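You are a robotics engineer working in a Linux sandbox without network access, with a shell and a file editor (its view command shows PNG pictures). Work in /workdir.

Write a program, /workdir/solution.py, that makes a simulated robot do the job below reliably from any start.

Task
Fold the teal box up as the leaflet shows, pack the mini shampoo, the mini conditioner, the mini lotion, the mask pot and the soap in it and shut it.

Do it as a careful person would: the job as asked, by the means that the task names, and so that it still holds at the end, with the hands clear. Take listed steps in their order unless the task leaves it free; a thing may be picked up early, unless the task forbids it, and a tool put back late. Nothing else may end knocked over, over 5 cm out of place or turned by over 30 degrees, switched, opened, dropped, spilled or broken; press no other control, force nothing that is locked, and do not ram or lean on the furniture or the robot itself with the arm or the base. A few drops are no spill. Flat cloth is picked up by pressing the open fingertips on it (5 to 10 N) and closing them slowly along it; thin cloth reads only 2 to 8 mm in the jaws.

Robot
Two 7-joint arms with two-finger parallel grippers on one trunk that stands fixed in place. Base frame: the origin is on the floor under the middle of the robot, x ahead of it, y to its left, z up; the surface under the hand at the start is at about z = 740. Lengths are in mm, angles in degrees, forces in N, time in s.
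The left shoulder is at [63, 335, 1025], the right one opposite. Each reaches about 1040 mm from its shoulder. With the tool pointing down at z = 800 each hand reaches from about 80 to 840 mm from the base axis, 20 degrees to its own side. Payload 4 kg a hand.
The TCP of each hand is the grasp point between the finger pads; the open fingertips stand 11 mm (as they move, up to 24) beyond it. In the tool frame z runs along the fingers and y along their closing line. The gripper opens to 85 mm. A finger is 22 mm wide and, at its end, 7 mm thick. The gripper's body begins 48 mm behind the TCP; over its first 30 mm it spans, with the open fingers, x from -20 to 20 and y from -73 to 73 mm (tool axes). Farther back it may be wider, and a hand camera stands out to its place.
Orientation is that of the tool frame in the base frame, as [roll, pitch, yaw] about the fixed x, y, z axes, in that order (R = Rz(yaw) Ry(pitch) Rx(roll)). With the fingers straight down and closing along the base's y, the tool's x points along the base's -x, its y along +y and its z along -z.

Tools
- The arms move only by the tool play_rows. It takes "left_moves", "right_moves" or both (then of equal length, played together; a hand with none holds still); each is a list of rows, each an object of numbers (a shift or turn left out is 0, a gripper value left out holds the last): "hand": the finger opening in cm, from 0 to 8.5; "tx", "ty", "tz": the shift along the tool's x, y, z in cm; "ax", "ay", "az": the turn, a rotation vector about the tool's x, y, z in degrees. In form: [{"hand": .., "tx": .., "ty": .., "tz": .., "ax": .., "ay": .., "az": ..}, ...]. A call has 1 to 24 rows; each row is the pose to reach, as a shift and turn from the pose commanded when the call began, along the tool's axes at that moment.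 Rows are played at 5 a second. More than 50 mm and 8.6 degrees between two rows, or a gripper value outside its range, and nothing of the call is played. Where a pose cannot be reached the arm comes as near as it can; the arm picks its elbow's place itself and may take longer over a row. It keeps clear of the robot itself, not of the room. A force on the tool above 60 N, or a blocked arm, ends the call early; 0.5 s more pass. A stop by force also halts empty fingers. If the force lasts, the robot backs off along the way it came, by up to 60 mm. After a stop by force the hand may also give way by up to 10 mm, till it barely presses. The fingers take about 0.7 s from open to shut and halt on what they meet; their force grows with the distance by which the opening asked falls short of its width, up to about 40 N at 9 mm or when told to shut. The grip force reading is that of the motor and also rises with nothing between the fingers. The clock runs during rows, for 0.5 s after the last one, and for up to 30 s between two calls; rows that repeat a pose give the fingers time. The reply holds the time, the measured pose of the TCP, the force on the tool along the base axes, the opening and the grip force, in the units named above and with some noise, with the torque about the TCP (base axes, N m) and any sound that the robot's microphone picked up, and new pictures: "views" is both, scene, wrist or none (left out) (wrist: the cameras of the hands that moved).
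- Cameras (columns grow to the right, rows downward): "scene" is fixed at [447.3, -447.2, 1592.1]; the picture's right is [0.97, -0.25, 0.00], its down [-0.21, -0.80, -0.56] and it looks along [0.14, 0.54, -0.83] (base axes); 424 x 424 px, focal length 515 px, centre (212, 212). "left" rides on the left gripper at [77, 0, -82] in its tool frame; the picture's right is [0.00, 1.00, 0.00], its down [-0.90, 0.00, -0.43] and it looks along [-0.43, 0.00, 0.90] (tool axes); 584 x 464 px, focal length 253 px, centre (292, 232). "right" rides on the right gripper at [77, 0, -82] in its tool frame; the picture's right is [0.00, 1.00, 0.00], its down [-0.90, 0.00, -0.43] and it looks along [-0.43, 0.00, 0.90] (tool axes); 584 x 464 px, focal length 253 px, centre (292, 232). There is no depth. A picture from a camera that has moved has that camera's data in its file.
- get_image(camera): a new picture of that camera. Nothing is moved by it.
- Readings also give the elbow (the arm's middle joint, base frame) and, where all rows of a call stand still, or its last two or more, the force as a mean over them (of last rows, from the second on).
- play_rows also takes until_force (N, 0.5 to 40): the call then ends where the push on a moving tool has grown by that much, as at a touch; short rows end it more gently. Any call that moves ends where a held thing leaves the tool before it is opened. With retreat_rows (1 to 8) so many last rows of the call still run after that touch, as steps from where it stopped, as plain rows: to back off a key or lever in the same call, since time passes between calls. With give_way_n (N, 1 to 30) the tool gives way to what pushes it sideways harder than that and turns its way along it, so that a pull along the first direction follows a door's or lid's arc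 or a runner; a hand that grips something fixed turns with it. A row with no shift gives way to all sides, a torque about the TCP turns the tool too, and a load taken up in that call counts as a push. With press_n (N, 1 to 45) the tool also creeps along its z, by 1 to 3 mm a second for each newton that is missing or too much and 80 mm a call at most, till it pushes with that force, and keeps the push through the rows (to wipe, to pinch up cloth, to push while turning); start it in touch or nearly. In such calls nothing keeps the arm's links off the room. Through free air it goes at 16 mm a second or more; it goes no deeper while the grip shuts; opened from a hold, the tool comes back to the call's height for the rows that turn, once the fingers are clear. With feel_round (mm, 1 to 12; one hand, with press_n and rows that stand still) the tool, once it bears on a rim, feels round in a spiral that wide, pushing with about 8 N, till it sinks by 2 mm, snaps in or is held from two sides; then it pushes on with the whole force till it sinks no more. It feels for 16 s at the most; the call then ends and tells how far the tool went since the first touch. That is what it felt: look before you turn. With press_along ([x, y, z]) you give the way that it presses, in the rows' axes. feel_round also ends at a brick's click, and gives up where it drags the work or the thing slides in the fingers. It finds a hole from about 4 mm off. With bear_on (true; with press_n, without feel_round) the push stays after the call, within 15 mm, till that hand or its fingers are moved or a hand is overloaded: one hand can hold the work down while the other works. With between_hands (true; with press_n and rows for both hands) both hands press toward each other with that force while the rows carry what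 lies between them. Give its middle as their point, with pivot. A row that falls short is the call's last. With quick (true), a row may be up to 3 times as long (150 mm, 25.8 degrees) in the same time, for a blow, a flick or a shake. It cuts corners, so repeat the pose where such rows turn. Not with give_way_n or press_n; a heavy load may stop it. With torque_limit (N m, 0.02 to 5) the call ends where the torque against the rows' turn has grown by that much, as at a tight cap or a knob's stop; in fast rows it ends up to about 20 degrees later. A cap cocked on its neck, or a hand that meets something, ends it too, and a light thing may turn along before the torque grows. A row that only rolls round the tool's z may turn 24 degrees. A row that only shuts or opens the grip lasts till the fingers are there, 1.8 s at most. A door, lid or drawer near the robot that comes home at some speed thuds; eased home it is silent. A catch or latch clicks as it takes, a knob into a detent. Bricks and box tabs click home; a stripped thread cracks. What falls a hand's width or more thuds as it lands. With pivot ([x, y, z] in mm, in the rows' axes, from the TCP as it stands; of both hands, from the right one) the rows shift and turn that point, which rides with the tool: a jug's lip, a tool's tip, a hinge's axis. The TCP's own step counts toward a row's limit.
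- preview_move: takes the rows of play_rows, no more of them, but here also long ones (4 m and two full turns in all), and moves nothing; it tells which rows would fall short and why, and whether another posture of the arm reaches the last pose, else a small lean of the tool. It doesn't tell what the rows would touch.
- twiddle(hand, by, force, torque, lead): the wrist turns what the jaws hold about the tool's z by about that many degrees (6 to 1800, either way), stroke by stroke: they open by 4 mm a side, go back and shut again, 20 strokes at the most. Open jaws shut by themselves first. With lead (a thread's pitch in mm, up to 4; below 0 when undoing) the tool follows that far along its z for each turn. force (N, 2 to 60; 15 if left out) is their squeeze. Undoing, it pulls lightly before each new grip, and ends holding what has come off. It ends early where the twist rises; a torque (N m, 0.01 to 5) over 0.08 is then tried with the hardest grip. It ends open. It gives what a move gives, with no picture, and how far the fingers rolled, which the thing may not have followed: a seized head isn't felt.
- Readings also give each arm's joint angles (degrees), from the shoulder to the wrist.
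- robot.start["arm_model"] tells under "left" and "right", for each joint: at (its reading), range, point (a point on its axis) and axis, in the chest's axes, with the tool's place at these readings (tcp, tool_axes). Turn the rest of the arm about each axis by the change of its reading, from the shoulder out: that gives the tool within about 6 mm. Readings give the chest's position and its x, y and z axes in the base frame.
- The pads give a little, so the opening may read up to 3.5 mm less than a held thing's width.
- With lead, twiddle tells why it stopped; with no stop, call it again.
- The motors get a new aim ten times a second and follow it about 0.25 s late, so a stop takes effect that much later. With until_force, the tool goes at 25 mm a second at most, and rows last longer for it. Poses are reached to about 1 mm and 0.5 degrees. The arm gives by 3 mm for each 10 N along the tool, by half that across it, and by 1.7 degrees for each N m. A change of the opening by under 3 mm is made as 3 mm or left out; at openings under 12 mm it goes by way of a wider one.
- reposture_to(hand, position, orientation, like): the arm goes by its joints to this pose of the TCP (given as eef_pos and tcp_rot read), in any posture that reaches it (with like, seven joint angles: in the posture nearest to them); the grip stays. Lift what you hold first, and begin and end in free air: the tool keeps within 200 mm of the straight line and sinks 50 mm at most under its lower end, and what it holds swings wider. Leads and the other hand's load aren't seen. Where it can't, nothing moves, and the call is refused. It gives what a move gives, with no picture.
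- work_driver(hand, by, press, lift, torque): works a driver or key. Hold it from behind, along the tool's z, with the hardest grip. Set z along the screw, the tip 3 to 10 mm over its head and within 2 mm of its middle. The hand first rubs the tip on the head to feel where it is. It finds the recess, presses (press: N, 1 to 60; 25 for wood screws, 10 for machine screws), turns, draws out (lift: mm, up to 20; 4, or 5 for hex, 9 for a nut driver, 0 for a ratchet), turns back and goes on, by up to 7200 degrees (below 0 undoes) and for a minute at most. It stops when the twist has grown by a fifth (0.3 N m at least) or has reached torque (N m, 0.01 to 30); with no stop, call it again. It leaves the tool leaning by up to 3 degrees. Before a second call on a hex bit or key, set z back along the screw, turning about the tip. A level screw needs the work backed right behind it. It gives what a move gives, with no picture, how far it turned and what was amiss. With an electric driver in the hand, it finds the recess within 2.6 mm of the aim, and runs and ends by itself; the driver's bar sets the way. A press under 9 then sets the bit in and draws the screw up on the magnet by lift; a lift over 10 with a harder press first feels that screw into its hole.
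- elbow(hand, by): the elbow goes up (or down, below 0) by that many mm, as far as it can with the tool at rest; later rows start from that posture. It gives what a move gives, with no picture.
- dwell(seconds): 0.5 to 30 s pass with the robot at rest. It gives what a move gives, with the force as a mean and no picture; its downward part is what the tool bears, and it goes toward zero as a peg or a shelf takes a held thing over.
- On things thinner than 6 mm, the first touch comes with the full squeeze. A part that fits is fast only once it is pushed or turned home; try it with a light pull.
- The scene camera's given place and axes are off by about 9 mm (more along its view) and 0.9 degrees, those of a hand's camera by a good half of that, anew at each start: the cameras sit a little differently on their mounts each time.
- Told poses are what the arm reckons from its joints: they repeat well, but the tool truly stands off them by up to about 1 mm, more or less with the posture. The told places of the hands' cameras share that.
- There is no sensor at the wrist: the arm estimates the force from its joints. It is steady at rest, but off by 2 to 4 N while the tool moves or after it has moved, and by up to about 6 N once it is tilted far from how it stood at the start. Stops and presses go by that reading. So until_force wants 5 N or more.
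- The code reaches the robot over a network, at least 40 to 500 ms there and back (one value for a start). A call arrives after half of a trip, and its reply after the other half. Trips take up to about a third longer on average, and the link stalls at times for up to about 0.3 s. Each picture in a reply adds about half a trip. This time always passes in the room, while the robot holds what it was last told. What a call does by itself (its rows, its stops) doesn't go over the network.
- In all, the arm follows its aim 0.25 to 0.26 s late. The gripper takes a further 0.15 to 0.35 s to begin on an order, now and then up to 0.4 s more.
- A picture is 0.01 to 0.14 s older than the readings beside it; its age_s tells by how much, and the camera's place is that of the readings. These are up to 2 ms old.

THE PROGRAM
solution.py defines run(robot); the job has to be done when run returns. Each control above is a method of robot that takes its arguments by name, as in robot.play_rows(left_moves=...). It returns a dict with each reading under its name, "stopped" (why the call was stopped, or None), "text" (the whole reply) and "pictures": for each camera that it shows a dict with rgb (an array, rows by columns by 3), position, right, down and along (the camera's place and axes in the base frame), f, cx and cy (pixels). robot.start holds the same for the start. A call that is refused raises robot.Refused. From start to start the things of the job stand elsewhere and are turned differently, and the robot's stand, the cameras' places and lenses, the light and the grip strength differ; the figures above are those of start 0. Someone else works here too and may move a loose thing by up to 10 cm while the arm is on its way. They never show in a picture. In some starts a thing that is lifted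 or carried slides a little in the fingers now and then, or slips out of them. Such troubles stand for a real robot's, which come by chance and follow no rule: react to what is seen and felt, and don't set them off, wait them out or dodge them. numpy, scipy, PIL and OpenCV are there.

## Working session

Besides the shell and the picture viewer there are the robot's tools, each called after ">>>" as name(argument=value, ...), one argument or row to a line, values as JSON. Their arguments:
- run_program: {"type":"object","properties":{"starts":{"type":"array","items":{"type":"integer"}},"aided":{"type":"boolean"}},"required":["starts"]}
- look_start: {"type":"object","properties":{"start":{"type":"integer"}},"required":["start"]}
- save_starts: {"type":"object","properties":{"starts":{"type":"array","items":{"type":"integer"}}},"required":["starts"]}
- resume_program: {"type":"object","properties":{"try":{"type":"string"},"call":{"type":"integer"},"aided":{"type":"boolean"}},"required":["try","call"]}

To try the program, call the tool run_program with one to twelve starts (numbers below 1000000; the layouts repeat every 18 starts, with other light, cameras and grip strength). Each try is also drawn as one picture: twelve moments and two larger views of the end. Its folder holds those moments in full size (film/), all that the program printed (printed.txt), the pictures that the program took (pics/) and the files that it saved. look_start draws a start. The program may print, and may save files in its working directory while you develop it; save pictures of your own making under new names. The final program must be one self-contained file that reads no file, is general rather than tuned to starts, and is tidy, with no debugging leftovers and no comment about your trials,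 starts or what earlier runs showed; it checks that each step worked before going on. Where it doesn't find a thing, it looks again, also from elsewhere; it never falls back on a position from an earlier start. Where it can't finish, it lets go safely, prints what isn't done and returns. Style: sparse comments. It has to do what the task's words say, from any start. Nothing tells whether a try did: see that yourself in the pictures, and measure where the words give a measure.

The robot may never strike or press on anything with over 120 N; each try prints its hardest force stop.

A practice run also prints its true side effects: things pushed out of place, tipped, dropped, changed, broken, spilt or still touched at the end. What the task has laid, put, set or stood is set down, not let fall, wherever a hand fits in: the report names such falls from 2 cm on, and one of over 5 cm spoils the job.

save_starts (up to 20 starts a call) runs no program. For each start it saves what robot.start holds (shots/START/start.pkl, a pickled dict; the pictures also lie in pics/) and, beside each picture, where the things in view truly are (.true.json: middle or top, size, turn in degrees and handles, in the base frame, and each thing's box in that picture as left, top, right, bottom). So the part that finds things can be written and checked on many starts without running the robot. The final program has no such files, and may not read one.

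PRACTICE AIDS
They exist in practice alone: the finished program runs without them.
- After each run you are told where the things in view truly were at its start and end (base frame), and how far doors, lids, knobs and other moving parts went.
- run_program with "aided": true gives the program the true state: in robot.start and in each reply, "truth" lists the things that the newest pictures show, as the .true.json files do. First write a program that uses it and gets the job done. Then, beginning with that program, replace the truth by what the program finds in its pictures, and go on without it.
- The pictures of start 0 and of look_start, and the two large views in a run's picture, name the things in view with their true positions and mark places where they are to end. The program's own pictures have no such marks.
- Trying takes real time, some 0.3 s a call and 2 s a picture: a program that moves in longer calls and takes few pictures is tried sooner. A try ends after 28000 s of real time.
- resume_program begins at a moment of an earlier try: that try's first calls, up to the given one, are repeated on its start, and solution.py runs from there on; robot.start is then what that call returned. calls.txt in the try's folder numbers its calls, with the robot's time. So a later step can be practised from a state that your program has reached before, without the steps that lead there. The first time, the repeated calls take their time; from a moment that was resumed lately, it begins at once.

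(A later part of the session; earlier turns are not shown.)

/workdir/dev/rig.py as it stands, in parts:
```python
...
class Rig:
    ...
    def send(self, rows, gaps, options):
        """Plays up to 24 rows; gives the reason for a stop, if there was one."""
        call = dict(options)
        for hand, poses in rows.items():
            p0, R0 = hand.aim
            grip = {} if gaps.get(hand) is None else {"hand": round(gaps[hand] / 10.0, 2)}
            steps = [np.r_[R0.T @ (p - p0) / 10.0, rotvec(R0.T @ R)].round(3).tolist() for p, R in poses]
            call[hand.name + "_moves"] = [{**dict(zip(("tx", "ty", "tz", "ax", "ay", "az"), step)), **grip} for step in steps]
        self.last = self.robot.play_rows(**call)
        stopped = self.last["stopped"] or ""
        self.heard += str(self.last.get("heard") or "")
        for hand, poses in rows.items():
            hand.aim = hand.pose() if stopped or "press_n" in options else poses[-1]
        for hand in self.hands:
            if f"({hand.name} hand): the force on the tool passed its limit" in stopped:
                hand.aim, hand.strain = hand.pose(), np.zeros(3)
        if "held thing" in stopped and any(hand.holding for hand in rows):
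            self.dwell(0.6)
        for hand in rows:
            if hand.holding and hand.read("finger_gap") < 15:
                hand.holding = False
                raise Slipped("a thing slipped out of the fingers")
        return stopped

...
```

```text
truly, at the start (base frame, mm): teal box middle [437.0, 0.0, 741.0], turned 149.0 degrees; mini shampoo middle [307.0, 234.0, 750.0], turned 142.0 degrees; teal box inside top [436.0, -1.0, 743.0], turned 149.0 degrees; mini conditioner middle [617.0, 217.0, 750.0], turned 96.0 degrees; mini lotion middle [511.0, -378.0, 750.0], turned 35.0 degrees; mask pot middle [565.0, 330.0, 751.0], turned 119.0 degrees; soap middle [495.0, -499.0, 750.0], turned -100.0 degrees; teal box left back ear middle [507.0, -160.0, 741.0], turned to 0.0 degrees (shut 90.0, open 0.0); teal box left lid wing middle [446.0, -241.0, 741.0], turned to 0.0 degrees (shut 90.0, open 0.0); teal box left side middle [559.0, -72.0, 741.0], turned to 0.0 degrees (shut 90.0, open 0.0); teal box lid middle [335.0, -171.0, 741.0], turned to -0.0 degrees (shut 90.0, open 0.0); teal box back wall middle [384.0, -88.0, 741.0], turned to -0.0 degrees (shut 90.0, open 0.0); teal box inner wall middle [518.0, 137.0, 741.0], turned to -0.0 degrees (shut 90.0, open 0.0); teal box wall top middle [504.0, 113.0, 741.0], turned to -0.0 degrees (shut 90.0, open 0.0); teal box lid flap middle [287.0, -250.0, 741.0], turned to 0.0 degrees (shut 90.0, open 0.0); teal box right front ear middle [367.0, 161.0, 741.0], turned to -0.0 degrees (shut 90.0, open 0.0)
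truly, at the end (base frame, mm): teal box middle [448.0, 75.0, 741.0], turned -178.0 degrees; mini shampoo middle [500.0, 45.0, 753.0], turned 92.0 degrees; teal box inside top [448.0, 74.0, 743.0], turned -178.0 degrees; mini conditioner middle [402.0, 40.0, 753.0], turned 91.0 degrees; mini lotion middle [483.0, 96.0, 753.0], turned 96.0 degrees; mask pot middle [420.0, 98.0, 754.0], turned 152.0 degrees; soap middle [402.0, 91.0, 775.0], turned -178.0 degrees; teal box lid flap middle [458.0, -159.0, 871.0], turned to 64.2 degrees (shut 90.0, open 0.0); teal box wall top middle [445.0, 149.0, 793.0], turned to 88.5 degrees (shut 90.0, open 0.0); teal box front wall middle [445.0, 152.0, 767.0], turned to 89.4 degrees (shut 90.0, open 0.0); teal box lid middle [455.0, -103.0, 810.0], turned to -0.4 degrees (shut 90.0, open 0.0); teal box right lid wing middle [344.0, -99.0, 828.0], turned to 92.5 degrees (shut 90.0, open 0.0); teal box left lid wing middle [567.0, -90.0, 828.0], turned to 89.7 degrees (shut 90.0, open 0.0); teal box left side middle [565.0, 80.0, 767.0], turned to 89.1 degrees (shut 90.0, open 0.0); teal box right side middle [331.0, 70.0, 767.0], turned to 89.6 degrees (shut 90.0, open 0.0); teal box back wall middle [452.0, -23.0, 756.0], turned to 34.2 degrees (shut 90.0, open 0.0)
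truly, parts that move: teal box left back ear turns from 90 (shut) to 0 (open) degrees: 0 at the start, -68.5 to 156.6 on the way, 89.7 at the end; teal box left lid wing turns from 90 (shut) to 0 (open) degrees: 0 at the start, 0 to 159.3 on the way, 89.7 at the end; teal box left side turns from 90 (shut) to 0 (open) degrees: 0 at the start, 0 to 158 on the way, 89.1 at the end; teal box lid turns from 90 (shut) to 0 (open) degrees: -0 at the start, -0.4 to 3.8 on the way, -0.4 at the end; teal box back wall turns from 90 (shut) to 0 (open) degrees: -0 at the start, -0.5 to 90.5 on the way, 34.2 at the end; teal box inner wall turns from 90 (shut) to 0 (open) degrees: -0 at the start, -0 to 137.9 on the way, 90.7 at the end; teal box wall top turns from 90 (shut) to 0 (open) degrees: -0 at the start, -0.2 to 90.5 on the way, 88.5 at the end; teal box lid flap turns from 90 (shut) to 0 (open) degrees: 0 at the start, 0 to 114.6 on the way, 64.2 at the end

start 13: the program ran to its end; ended at 973 s after 550 calls; force stops 0; side effects: gift pack inner is still touched; gp conditioner is still touched; gp conditioner was dropped, not set down; mini conditioner was let fall 6 cm into its place; picture: runs/065_start13/film.png
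truly, at the start (base frame, mm): teal box middle [481.0, 81.0, 741.0], turned 170.0 degrees; mini shampoo middle [652.0, 458.0, 750.0], turned 122.0 degrees; teal box inside top [481.0, 79.0, 743.0], turned 170.0 degrees; mini conditioner middle [334.0, 356.0, 750.0], turned -27.0 degrees; mini lotion middle [648.0, -232.0, 750.0], turned 31.0 degrees; mask pot middle [442.0, 463.0, 751.0], turned 176.0 degrees; soap middle [471.0, -303.0, 750.0], turned 49.0 degrees; teal box right back ear middle [323.0, 6.0, 741.0], turned to 0.0 degrees (shut 90.0, open 0.0); teal box right lid wing middle [315.0, -94.0, 741.0], turned to 0.0 degrees (shut 90.0, open 0.0); teal box back wall middle [463.0, -20.0, 741.0], turned to -0.0 degrees (shut 90.0, open 0.0); teal box lid middle [445.0, -115.0, 741.0], turned to 0.0 degrees (shut 90.0, open 0.0); teal box inner wall middle [510.0, 238.0, 741.0], turned to -0.0 degrees (shut 90.0, open 0.0); teal box right side middle [341.0, 107.0, 741.0], turned to 0.0 degrees (shut 90.0, open 0.0); teal box wall top middle [505.0, 210.0, 741.0], turned to -0.0 degrees (shut 90.0, open 0.0); teal box lid flap middle [429.0, -206.0, 741.0], turned to 0.0 degrees (shut 90.0, open 0.0); teal box front wall middle [499.0, 182.0, 741.0], turned to -0.0 degrees (shut 90.0, open 0.0)
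truly, at the end (base frame, mm): teal box middle [321.0, -279.0, 809.0], turned 179.0 degrees; mini shampoo middle [367.0, -315.0, 827.0], turned -90.0 degrees; teal box inside top [321.0, -280.0, 811.0], turned 179.0 degrees; mini conditioner middle [335.0, -191.0, 826.0], turned -99.0 degrees; mini lotion middle [673.0, -290.0, 750.0], turned 32.0 degrees; teal box front wall middle [322.0, -202.0, 836.0], turned to 89.6 degrees (shut 90.0, open 0.0); teal box inner wall middle [322.0, -209.0, 837.0], turned to 98.8 degrees (shut 90.0, open 0.0); teal box wall top middle [322.0, -206.0, 862.0], turned to 81.7 degrees (shut 90.0, open 0.0); teal box right front ear middle [235.0, -204.0, 837.0], turned to 89.6 degrees (shut 90.0, open 0.0); teal box right side middle [204.0, -277.0, 835.0], turned to 89.1 degrees (shut 90.0, open 0.0); teal box left lid wing middle [431.0, -451.0, 894.0], turned to 90.0 degrees (shut 90.0, open 0.0); teal box left side middle [438.0, -281.0, 835.0], turned to 89.1 degrees (shut 90.0, open 0.0); teal box left back ear middle [408.0, -354.0, 834.0], turned to 89.9 degrees (shut 90.0, open 0.0); teal box right back ear middle [232.0, -352.0, 834.0], turned to 88.2 degrees (shut 90.0, open 0.0); teal box back wall middle [320.0, -377.0, 823.0], turned to 34.9 degrees (shut 90.0, open 0.0); teal box lid middle [319.0, -458.0, 876.0], turned to -1.0 degrees (shut 90.0, open 0.0)
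truly, parts that move: teal box right back ear turns from 90 (shut) to 0 (open) degrees: 0 at the start, -71.2 to 155.9 on the way, 88.2 at the end; teal box right lid wing turns from 90 (shut) to 0 (open) degrees: 0 at the start, 0 to 161.6 on the way, 92.5 at the end; teal box back wall turns from 90 (shut) to 0 (open) degrees: -0 at the start, -0.4 to 90.3 on the way, 34.9 at the end; teal box lid turns from 90 (shut) to 0 (open) degrees: 0 at the start, -1 to 2.7 on the way, -1 at the end; teal box inner wall turns from 90 (shut) to 0 (open) degrees: -0 at the start, -0 to 137.9 on the way, 98.8 at the end; teal box right side turns from 90 (shut) to 0 (open) degrees: 0 at the start, 0 to 158.8 on the way, 89.1 at the end; teal box wall top turns from 90 (shut) to 0 (open) degrees: -0 at the start, -0.1 to 90.4 on the way, 81.7 at the end; teal box lid flap turns from 90 (shut) to 0 (open) degrees: 0 at the start, 0 to 111.2 on the way, 62 at the end

start 14: the program ran to its end; ended at 1236 s after 674 calls; force stops 0; side effects: none; picture: runs/065_start14/film.png
truly, at the start (base frame, mm): teal box middle [645.0, 68.0, 741.0], turned 167.0 degrees; mini shampoo middle [459.0, 281.0, 750.0], turned 106.0 degrees; teal box inside top [645.0, 67.0, 743.0], turned 167.0 degrees; mini conditioner middle [774.0, 294.0, 750.0], turned 74.0 degrees; mini lotion middle [695.0, -360.0, 750.0], turned 49.0 degrees; mask pot middle [620.0, 355.0, 751.0], turned 5.0 degrees; soap middle [540.0, -349.0, 750.0], turned 80.0 degrees; teal box lid flap middle [582.0, -217.0, 741.0], turned to 0.0 degrees (shut 90.0, open 0.0); teal box right lid wing middle [473.0, -101.0, 741.0], turned to 0.0 degrees (shut 90.0, open 0.0); teal box lid middle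 [602.0, -126.0, 741.0], turned to 0.0 degrees (shut 90.0, open 0.0); teal box right front ear middle [529.0, 199.0, 741.0], turned to -0.0 degrees (shut 90.0, open 0.0); teal box right back ear middle [484.0, 0.0, 741.0], turned to 0.0 degrees (shut 90.0, open 0.0); teal box back wall middle [623.0, -32.0, 741.0], turned to -0.0 degrees (shut 90.0, open 0.0); teal box right side middle [506.0, 99.0, 741.0], turned to 0.0 degrees (shut 90.0, open 0.0); teal box left lid wing middle [729.0, -158.0, 741.0], turned to 0.0 degrees (shut 90.0, open 0.0); teal box wall top middle [674.0, 196.0, 741.0], turned to -0.0 degrees (shut 90.0, open 0.0)
truly, at the end (base frame, mm): teal box inside top [511.0, 78.0, 743.0], turned 179.0 degrees; teal box wall top middle [512.0, 153.0, 793.0], turned to 88.6 degrees (shut 90.0, open 0.0); teal box front wall middle [512.0, 156.0, 767.0], turned to 89.4 degrees (shut 90.0, open 0.0); teal box inner wall middle [512.0, 149.0, 768.0], turned to 90.6 degrees (shut 90.0, open 0.0); teal box lid flap middle [512.0, 145.0, 770.0], turned to 86.6 degrees (shut 90.0, open 0.0); teal box lid middle [511.0, 72.0, 792.0], turned to 93.1 degrees (shut 90.0, open 0.0); teal box right lid wing middle [400.0, 76.0, 772.0], turned to 92.2 degrees (shut 90.0, open 0.0); teal box right side middle [394.0, 81.0, 767.0], turned to 89.4 degrees (shut 90.0, open 0.0); teal box back wall middle [510.0, 2.0, 767.0], turned to 87.6 degrees (shut 90.0, open 0.0)
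truly, parts that move: teal box lid flap turns from 90 (shut) to 0 (open) degrees: 0 at the start, 0 to 124.2 on the way, 86.6 at the end; teal box right lid wing turns from 90 (shut) to 0 (open) degrees: 0 at the start, 0 to 161.8 on the way, 92.2 at the end; teal box lid turns from 90 (shut) to 0 (open) degrees: 0 at the start, -1.9 to 93.1 on the way, 93.1 at the end; teal box right front ear turns from 90 (shut) to 0 (open) degrees: -0 at the start, -71.7 to 159.6 on the way, 89.6 at the end; teal box right back ear turns from 90 (shut) to 0 (open) degrees: 0 at the start, -71.6 to 159.1 on the way, 89.4 at the end; teal box back wall turns from 90 (shut) to 0 (open) degrees: -0 at the start, -0.2 to 90.5 on the way, 87.6 at the end; teal box right side turns from 90 (shut) to 0 (open) degrees: 0 at the start, -0.2 to 158.9 on the way, 89.4 at the end; teal box left lid wing turns from 90 (shut) to 0 (open) degrees: 0 at the start, 0 to 157.1 on the way, 89.7 at the end

start 15: the program ran to its end; ended at 1208 s after 645 calls; force stops 0; side effects: gp bar was dropped, not set down; soap was let fall 5 cm into its place; picture: runs/065_start15/film.png
truly, at the start (base frame, mm): teal box middle [467.0, 4.0, 741.0], turned 171.0 degrees; mini shampoo middle [490.0, 259.0, 750.0], turned 160.0 degrees; teal box inside top [467.0, 2.0, 743.0], turned 171.0 degrees; mini conditioner middle [589.0, 248.0, 750.0], turned -102.0 degrees; mini lotion middle [713.0, -424.0, 750.0], turned 31.0 degrees; mask pot middle [339.0, 216.0, 751.0], turned -103.0 degrees; soap middle [482.0, -406.0, 750.0], turned -176.0 degrees; teal box inner wall middle [491.0, 161.0, 741.0], turned to -0.0 degrees (shut 90.0, open 0.0); teal box wall top middle [487.0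, 133.0, 741.0], turned to -0.0 degrees (shut 90.0, open 0.0); teal box front wall middle [482.0, 105.0, 741.0], turned to -0.0 degrees (shut 90.0, open 0.0); teal box lid flap middle [423.0, -285.0, 741.0], turned to 0.0 degrees (shut 90.0, open 0.0); teal box lid middle [437.0, -193.0, 741.0], turned to 0.0 degrees (shut 90.0, open 0.0); teal box left lid wing middle [567.0, -216.0, 741.0], turned to 0.0 degrees (shut 90.0, open 0.0); teal box left front ear middle [623.0, 84.0, 741.0], turned to -0.0 degrees (shut 90.0, open 0.0); teal box right front ear middle [342.0, 126.0, 741.0], turned to -0.0 degrees (shut 90.0, open 0.0); teal box back wall middle [452.0, -97.0, 741.0], turned to -0.0 degrees (shut 90.0, open 0.0)
truly, at the end (base frame, mm): teal box middle [452.0, 69.0, 741.0], turned 179.0 degrees; mini shampoo middle [504.0, 34.0, 753.0], turned -91.0 degrees; teal box inside top [452.0, 67.0, 743.0], turned 179.0 degrees; mini conditioner middle [407.0, 38.0, 753.0], turned -91.0 degrees; mini lotion middle [513.0, 90.0, 753.0], turned 88.0 degrees; mask pot middle [443.0, 91.0, 754.0], turned -137.0 degrees; soap middle [525.0, 114.0, 765.0], turned 178.0 degrees; teal box wall top middle [454.0, 142.0, 793.0], turned to 89.3 degrees (shut 90.0, open 0.0); teal box inner wall middle [454.0, 138.0, 768.0], turned to 89.9 degrees (shut 90.0, open 0.0); teal box front wall middle [454.0, 146.0, 767.0], turned to 89.4 degrees (shut 90.0, open 0.0); teal box left side middle [569.0, 66.0, 767.0], turned to 89.6 degrees (shut 90.0, open 0.0); teal box left back ear middle [539.0, -7.0, 767.0], turned to 89.8 degrees (shut 90.0, open 0.0); teal box back wall middle [450.0, -28.0, 758.0], turned to 38.7 degrees (shut 90.0, open 0.0); teal box right side middle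 [336.0, 72.0, 767.0], turned to 90.1 degrees (shut 90.0, open 0.0); teal box lid flap middle [447.0, -155.0, 883.0], turned to 63.3 degrees (shut 90.0, open 0.0); teal box right back ear middle [363.0, -2.0, 767.0], turned to 89.8 degrees (shut 90.0, open 0.0)
truly, parts that move: teal box inner wall turns from 90 (shut) to 0 (open) degrees: -0 at the start, -0 to 137.5 on the way, 89.9 at the end; teal box wall top turns from 90 (shut) to 0 (open) degrees: -0 at the start, -0.1 to 92.2 on the way, 89.3 at the end; teal box front wall turns from 90 (shut) to 0 (open) degrees: -0 at the start, -0.2 to 90.6 on the way, 89.4 at the end; teal box lid flap turns from 90 (shut) to 0 (open) degrees: 0 at the start, 0 to 112.6 on the way, 63.3 at the end; teal box lid turns from 90 (shut) to 0 (open) degrees: 0 at the start, -1.1 to 2.7 on the way, -0.1 at the end; teal box left lid wing turns from 90 (shut) to 0 (open) degrees: 0 at the start, 0 to 157.5 on the way, 89.9 at the end; teal box left front ear turns from 90 (shut) to 0 (open) degrees: -0 at the start, -69.2 to 162.2 on the way, 89.6 at the end; teal box right front ear turns from 90 (shut) to 0 (open) degrees: -0 at the start, -72.5 to 160.5 on the way, 89.6 at the end

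start 16: the program ran to its end; ended at 756 s after 492 calls; force stops 0; side effects: gp shampoo was dropped, not set down; mini shampoo was let fall 5 cm into its place; picture: runs/065_start16/film.png
truly, at the start (base frame, mm): teal box middle [461.0, 36.0, 741.0], turned 18.0 degrees; mini shampoo middle [617.0, 510.0, 750.0], turned 77.0 degrees; teal box inside top [460.0, 38.0, 743.0], turned 18.0 degrees; mini conditioner middle [316.0, 460.0, 750.0], turned 149.0 degrees; mini lotion middle [555.0, -266.0, 750.0], turned -82.0 degrees; mask pot middle [578.0, 344.0, 751.0], turned 94.0 degrees; soap middle [433.0, -300.0, 750.0], turned 125.0 degrees; teal box right lid wing middle [524.0, 269.0, 741.0], turned to 0.0 degrees (shut 90.0, open 0.0); teal box lid middle [400.0, 226.0, 741.0], turned to 0.0 degrees (shut 90.0, open 0.0); teal box right back ear middle [565.0, 177.0, 741.0], turned to 0.0 degrees (shut 90.0, open 0.0); teal box lid flap middle [372.0, 314.0, 741.0], turned to 0.0 degrees (shut 90.0, open 0.0); teal box back wall middle [430.0, 134.0, 741.0], turned to -0.0 degrees (shut 90.0, open 0.0); teal box left front ear middle [357.0, -105.0, 741.0], turned to -0.0 degrees (shut 90.0, open 0.0); teal box left side middle [325.0, -7.0, 741.0], turned to 0.0 degrees (shut 90.0, open 0.0); teal box front wall middle [492.0, -61.0, 741.0], turned to -0.0 degrees (shut 90.0, open 0.0); teal box wall top middle [501.0, -89.0, 741.0], turned to -0.0 degrees (shut 90.0, open 0.0)
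truly, at the end (base frame, mm): teal box middle [456.0, -62.0, 741.0], turned 0.0 degrees; mini shampoo middle [528.0, -11.0, 753.0], turned 93.0 degrees; teal box inside top [456.0, -61.0, 743.0], turned 0.0 degrees; mini conditioner middle [316.0, 460.0, 750.0], turned 149.0 degrees; mini lotion middle [566.0, -332.0, 750.0], turned -82.0 degrees; soap middle [431.0, -376.0, 750.0], turned 125.0 degrees; teal box right back ear middle [544.0, 12.0, 766.0], turned to 88.0 degrees (shut 90.0, open 0.0); teal box right side middle [572.0, -62.0, 767.0], turned to 91.5 degrees (shut 90.0, open 0.0); teal box right lid wing middle [569.0, 99.0, 836.0], turned to 89.4 degrees (shut 90.0, open 0.0); teal box back wall middle [456.0, 34.0, 758.0], turned to 39.3 degrees (shut 90.0, open 0.0); teal box lid middle [456.0, 109.0, 819.0], turned to 0.1 degrees (shut 90.0, open 0.0); teal box wall top middle [456.0, -136.0, 793.0], turned to 87.6 degrees (shut 90.0, open 0.0); teal box inner wall middle [456.0, -132.0, 768.0], turned to 91.6 degrees (shut 90.0, open 0.0); teal box front wall middle [456.0, -139.0, 767.0], turned to 89.4 degrees (shut 90.0, open 0.0); teal box lid flap middle [457.0, 160.0, 885.0], turned to 62.7 degrees (shut 90.0, open 0.0); teal box left back ear middle [368.0, 11.0, 767.0], turned to 89.3 degrees (shut 90.0, open 0.0)
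truly, parts that move: teal box right lid wing turns from 90 (shut) to 0 (open) degrees: 0 at the start, 0 to 157.1 on the way, 89.4 at the end; teal box lid turns from 90 (shut) to 0 (open) degrees: 0 at the start, -0.1 to 2.9 on the way, 0.1 at the end; teal box right back ear turns from 90 (shut) to 0 (open) degrees: 0 at the start, -57.5 to 157.4 on the way, 88 at the end; teal box lid flap turns from 90 (shut) to 0 (open) degrees: 0 at the start, 0 to 113.1 on the way, 62.7 at the end; teal box back wall turns from 90 (shut) to 0 (open) degrees: -0 at the start, -0.2 to 90 on the way, 39.3 at the end; teal box left front ear turns from 90 (shut) to 0 (open) degrees: -0 at the start, -73.2 to 162.9 on the way, 89.6 at the end; teal box left side turns from 90 (shut) to 0 (open) degrees: 0 at the start, 0 to 159.4 on the way, 89.1 at the end; teal box front wall turns from 90 (shut) to 0 (open) degrees: -0 at the start, -0.2 to 90.5 on the way, 89.4 at the end

start 17: the program ran to its end; ended at 1091 s after 629 calls; force stops 0; side effects: none; picture: runs/065_start17/film.png
truly, at the start (base frame, mm): teal box middle [587.0, 17.0, 741.0], turned -166.0 degrees; mini shampoo middle [643.0, 267.0, 750.0], turned -81.0 degrees; teal box inside top [587.0, 15.0, 743.0], turned -166.0 degrees; mini conditioner middle [639.0, 374.0, 750.0], turned 163.0 degrees; mini lotion middle [602.0, -453.0, 750.0], turned -162.0 degrees; mask pot middle [546.0, 279.0, 751.0], turned 130.0 degrees; soap middle [446.0, -328.0, 750.0], turned 148.0 degrees; teal box right lid wing middle [508.0, -211.0, 741.0], turned to 0.0 degrees (shut 90.0, open 0.0); teal box right back ear middle [473.0, -116.0, 741.0], turned to 0.0 degrees (shut 90.0, open 0.0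); teal box back wall middle [611.0, -83.0, 741.0], turned to -0.0 degrees (shut 90.0, open 0.0); teal box lid middle [635.0, -177.0, 741.0], turned to 0.0 degrees (shut 90.0, open 0.0); teal box right side middle [449.0, -18.0, 741.0], turned to 0.0 degrees (shut 90.0, open 0.0); teal box inner wall middle [548.0, 171.0, 741.0], turned to -0.0 degrees (shut 90.0, open 0.0); teal box lid flap middle [657.0, -266.0, 741.0], turned to 0.0 degrees (shut 90.0, open 0.0); teal box wall top middle [555.0, 144.0, 741.0], turned to -0.0 degrees (shut 90.0, open 0.0); teal box front wall middle [562.0, 116.0, 741.0], turned to -0.0 degrees (shut 90.0, open 0.0)
truly, at the end (base frame, mm): teal box inside top [512.0, 78.0, 743.0], turned -179.0 degrees; teal box wall top middle [511.0, 153.0, 793.0], turned to 88.4 degrees (shut 90.0, open 0.0); teal box front wall middle [511.0, 156.0, 767.0], turned to 89.4 degrees (shut 90.0, open 0.0); teal box inner wall middle [511.0, 149.0, 768.0], turned to 90.8 degrees (shut 90.0, open 0.0); teal box lid flap middle [511.0, 145.0, 769.0], turned to 86.5 degrees (shut 90.0, open 0.0); teal box lid middle [512.0, 72.0, 791.0], turned to 93.2 degrees (shut 90.0, open 0.0); teal box right lid wing middle [400.0, 73.0, 772.0], turned to 91.2 degrees (shut 90.0, open 0.0); teal box right side middle [395.0, 77.0, 767.0], turned to 89.4 degrees (shut 90.0, open 0.0); teal box left side middle [629.0, 81.0, 767.0], turned to 89.4 degrees (shut 90.0, open 0.0); teal box back wall middle [513.0, 2.0, 767.0], turned to 87.6 degrees (shut 90.0, open 0.0)
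truly, parts that move: teal box right lid wing turns from 90 (shut) to 0 (open) degrees: 0 at the start, -0.1 to 160.9 on the way, 91.2 at the end; teal box right back ear turns from 90 (shut) to 0 (open) degrees: 0 at the start, -70 to 157.5 on the way, 89.5 at the end; teal box back wall turns from 90 (shut) to 0 (open) degrees: -0 at the start, -0.2 to 90.5 on the way, 87.6 at the end; teal box lid turns from 90 (shut) to 0 (open) degrees: 0 at the start, -0.2 to 93.2 on the way, 93.2 at the end; teal box right side turns from 90 (shut) to 0 (open) degrees: 0 at the start, -0.4 to 158.4 on the way, 89.4 at the end; teal box inner wall turns from 90 (shut) to 0 (open) degrees: -0 at the start, -0 to 136.1 on the way, 90.8 at the end; teal box lid flap turns from 90 (shut) to 0 (open) degrees: 0 at the start, 0 to 112.5 on the way, 86.5 at the end; teal box wall top turns from 90 (shut) to 0 (open) degrees: -0 at the start, -0.1 to 90.1 on the way, 88.4 at the end
```

```bash
cd /workdir/dev; for n in 0 1 2 5 11 12 13 14 15 16 17; do echo "## $n"; grep -E "=====.*(FAIL|DONE)|!!|BAD|Error" ../runs/065_start$n/log.txt | grep -v PLAN | cut -c1-110 | sed 's/^ *//; s/a thing slipped out of the fingers//' | tr '\n' '|' | cut -c1-900; echo; done
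```

```text
## 0
!! FAULT belief 60 -60 15|56 SEE BAD 4/200 0.1s err(54,-62,13)  |!! Lost the box does not look as expected|213 SEE BAD 29/154 0.2s err(-5,10,8) ls=84/90 lfe=-9/70 |!! Lost the box does not look as expected|!! FAULT drop mini shampoo 0 -72|!! Slipped |!! FAULT tuck abort|===== DONE 687 1170.9|

## 1
!! FAULT belief -50 60 -10|100 SEE BAD 0/186 0.0s err(-51,61,-10)  |!! Lost the box does not look as expected|!! FAULT drop mini conditioner 30 -88|!! Slipped |!! Slipped |!! FAULT belief 0.1520596759841346 11.99903653861174 0|===== DONE 631 1108.8|

## 2
!! FAULT shove inner_wall|!! shoved|222 SEE BAD 8/213 0.1s err(-19,55,-5)  |!! Lost the box does not look as expected|!! FAULT drop mini shampoo 0 -55|!! Slipped |!! FAULT drop soap 116 55|!! Slipped |!! Lost the soap is not to be seen|!! Slipped |757 SEE BAD 4/206 0.2s err(150,-77,-10) wt=30/91 iw=96/89 bw=39/3 ls=94/89 lbe=133/98 lfe=131/90 |!! Lost the box does not look as expected|759 SEE BAD 20/178 0.2s err(-4,-171,-57) wt=30/91 iw=96/89 bw=39/3 rbe=93/89 ls=94/89 lbe=133/98 lfe=131/90|!! Lost the box is not to be seen|779 SEE BAD 171/786 12.2s err(10,-85,-4) fw=50/89 wt=22/90 iw=55/89 bw=39/1 lf=36/63 rs=91/90 rbe=133/89 rf|!! Lost the box is not to be seen|===== FAILED 779   File "solution.py", line 1674, in attempt|

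## 5
!! FAULT roll|!! FAULT drop mini lotion 116 55|!! Slipped |!! FAULT drop mask pot 0 -72|!! Slipped |===== DONE 672 1073.7|

## 11
!! FAULT shove back_ears|!! shoved|178 SEE BAD 11/295 0.1s err(-47,-44,7)  |!! Lost the box does not look as expected|!! FAULT drop mask pot 45 35|!! Slipped |!! Lost the mask pot is not to be seen|!! Lost the mask pot is not to be seen|!! Lost the mask pot is not to be seen|!! Lost the mask pot is not to be seen|===== FAILED 697   File "solution.py", line 1336, in pick|

## 12
!! FAULT shove lid_flaps|!! shoved|284 SEE BAD 2/188 0.1s err(8,-65,-7)  |!! Lost the box does not look as expected|!! FAULT drop mini lotion 140 55|!! Slipped |!! Slipped |!! Lost the mask pot is not to be seen|!! Lost the mask pot is not to be seen|!! Lost the mask pot is not to be seen|!! Lost the mask pot is not to be seen|===== FAILED 721   File "solution.py", line 1336, in pick|

## 13
!! FAULT belief 50 -60 12|397 SEE BAD 1/173 0.4s err(52,-63,12)  |!! Lost the box does not look as expected|399 SEE BAD 8/103 0.2s err(-15,12,-18)  |!! Lost the box is not to be seen|!! FAULT drop mini conditioner 0 -100|!! Slipped |474 SEE BAD 2/113 0.3s err(55,121,1)  |!! Lost the box does not look as expected|476 SEE BAD 13/286 0.2s err(2,4,-10) iw=90/94 |!! Lost the box is not to be seen|508 SEE BAD 1/228 0.3s err(56,117,1) wt=90/84 iw=90/97 |!! Lost the box does not look as expected|510 SEE BAD 57/311 0.2s err(-13,-56,-5) wt=90/84 iw=90/97 |!! Lost the box is not to be seen|545 SEE BAD 1/329 0.4s err(57,116,0) wt=90/82 iw=90/99 |!! Lost the box does not look as expected|547 SEE BAD 40/264 0.1s err(-8,2,-5) wt=90/82 iw=90/99 |!! Lost the box is not to be seen|===== FAILED 547   File "solution.py", line 1875, in stow|

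## 14
!! FAULT drop mini shampoo 20 0|!! Slipped |465 SEE BAD 33/99 0.2s err(7,1,0) bw=38/29 rbe=86/90 |!! Lost the box does not look as expected|467 SEE BAD 25/92 0.2s err(15,1,0) bw=39/29 rbe=85/90 |!! Lost the box is not to be seen|!! FAULT drop mini lotion 0 -60|!! Slipped |!! FAULT belief -50 60 -12|599 SEE BAD 5/193 0.2s err(-55,56,-9)  |!! Lost the box does not look as expected|===== DONE 671 1232.6|

## 15
!! FAULT shove roll|!! shoved|270 SEE BAD 15/164 0.1s err(-26,-53,4) fw=50/43 iw=82/77 |!! Lost the box does not look as expected|!! FAULT drop mask pot 116 55|!! Slipped |!! FAULT drop soap 70 -72|!! Slipped |!! Trouble the soap cannot be gripped|===== FAILED 642   File "solution.py", line 1671, in attempt|

## 16
!! FAULT shove back_wall|!! shoved|362 SEE BAD 22/233 0.1s err(-21,56,-9)  |!! Lost the box does not look as expected|!! FAULT drop mini shampoo 90 55|!! Slipped |!! Trouble the mini shampoo cannot be gripped|===== FAILED 489   File "solution.py", line 1671, in attempt|

## 17
!! FAULT drop mini conditioner 178 130|!! Slipped |!! FAULT drop mask pot 130 55|!! Slipped |===== DONE 626 1088.8|
```

```bash
cd /workdir/dev; ls; wc -l kin.py rig.py carton.py see.py items.py fold.py job.py main.py; cat mk.sh
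```

```text
base0.py
brief.sh
carton.py
cfg.py
dbg.py
during.py
dwells.py
e1.py
e2.py
e3.py
e4.py
e5.py
ed.py
faults.py
fold.py
go.sh
inside.py
insides.py
items.py
job.py
kin.py
layouts.py
main.py
mk.sh
mos.py
moved.py
off.py
old
plans.py
r.py
rect.py
replay.py
rig.py
see.py
show.sh
t1.py
t10.py
t11.py
t12.py
t2.py
t3.py
t4.py
t5.py
t6.py
t7.py
t8.py
t9.py
x1.py
x10.py
x11.py
x2.py
x3.py
x4.py
x5.py
x6.py
x7.py
x8.py
x9.py
  101 kin.py
  214 rig.py
  105 carton.py
  217 see.py
  114 items.py
  436 fold.py
  490 job.py
   18 main.py
 1695 total
#!/bin/bash
cd /workdir/dev; cat "$@" > ../solution.py; python3 -m py_compile ../solution.py
```

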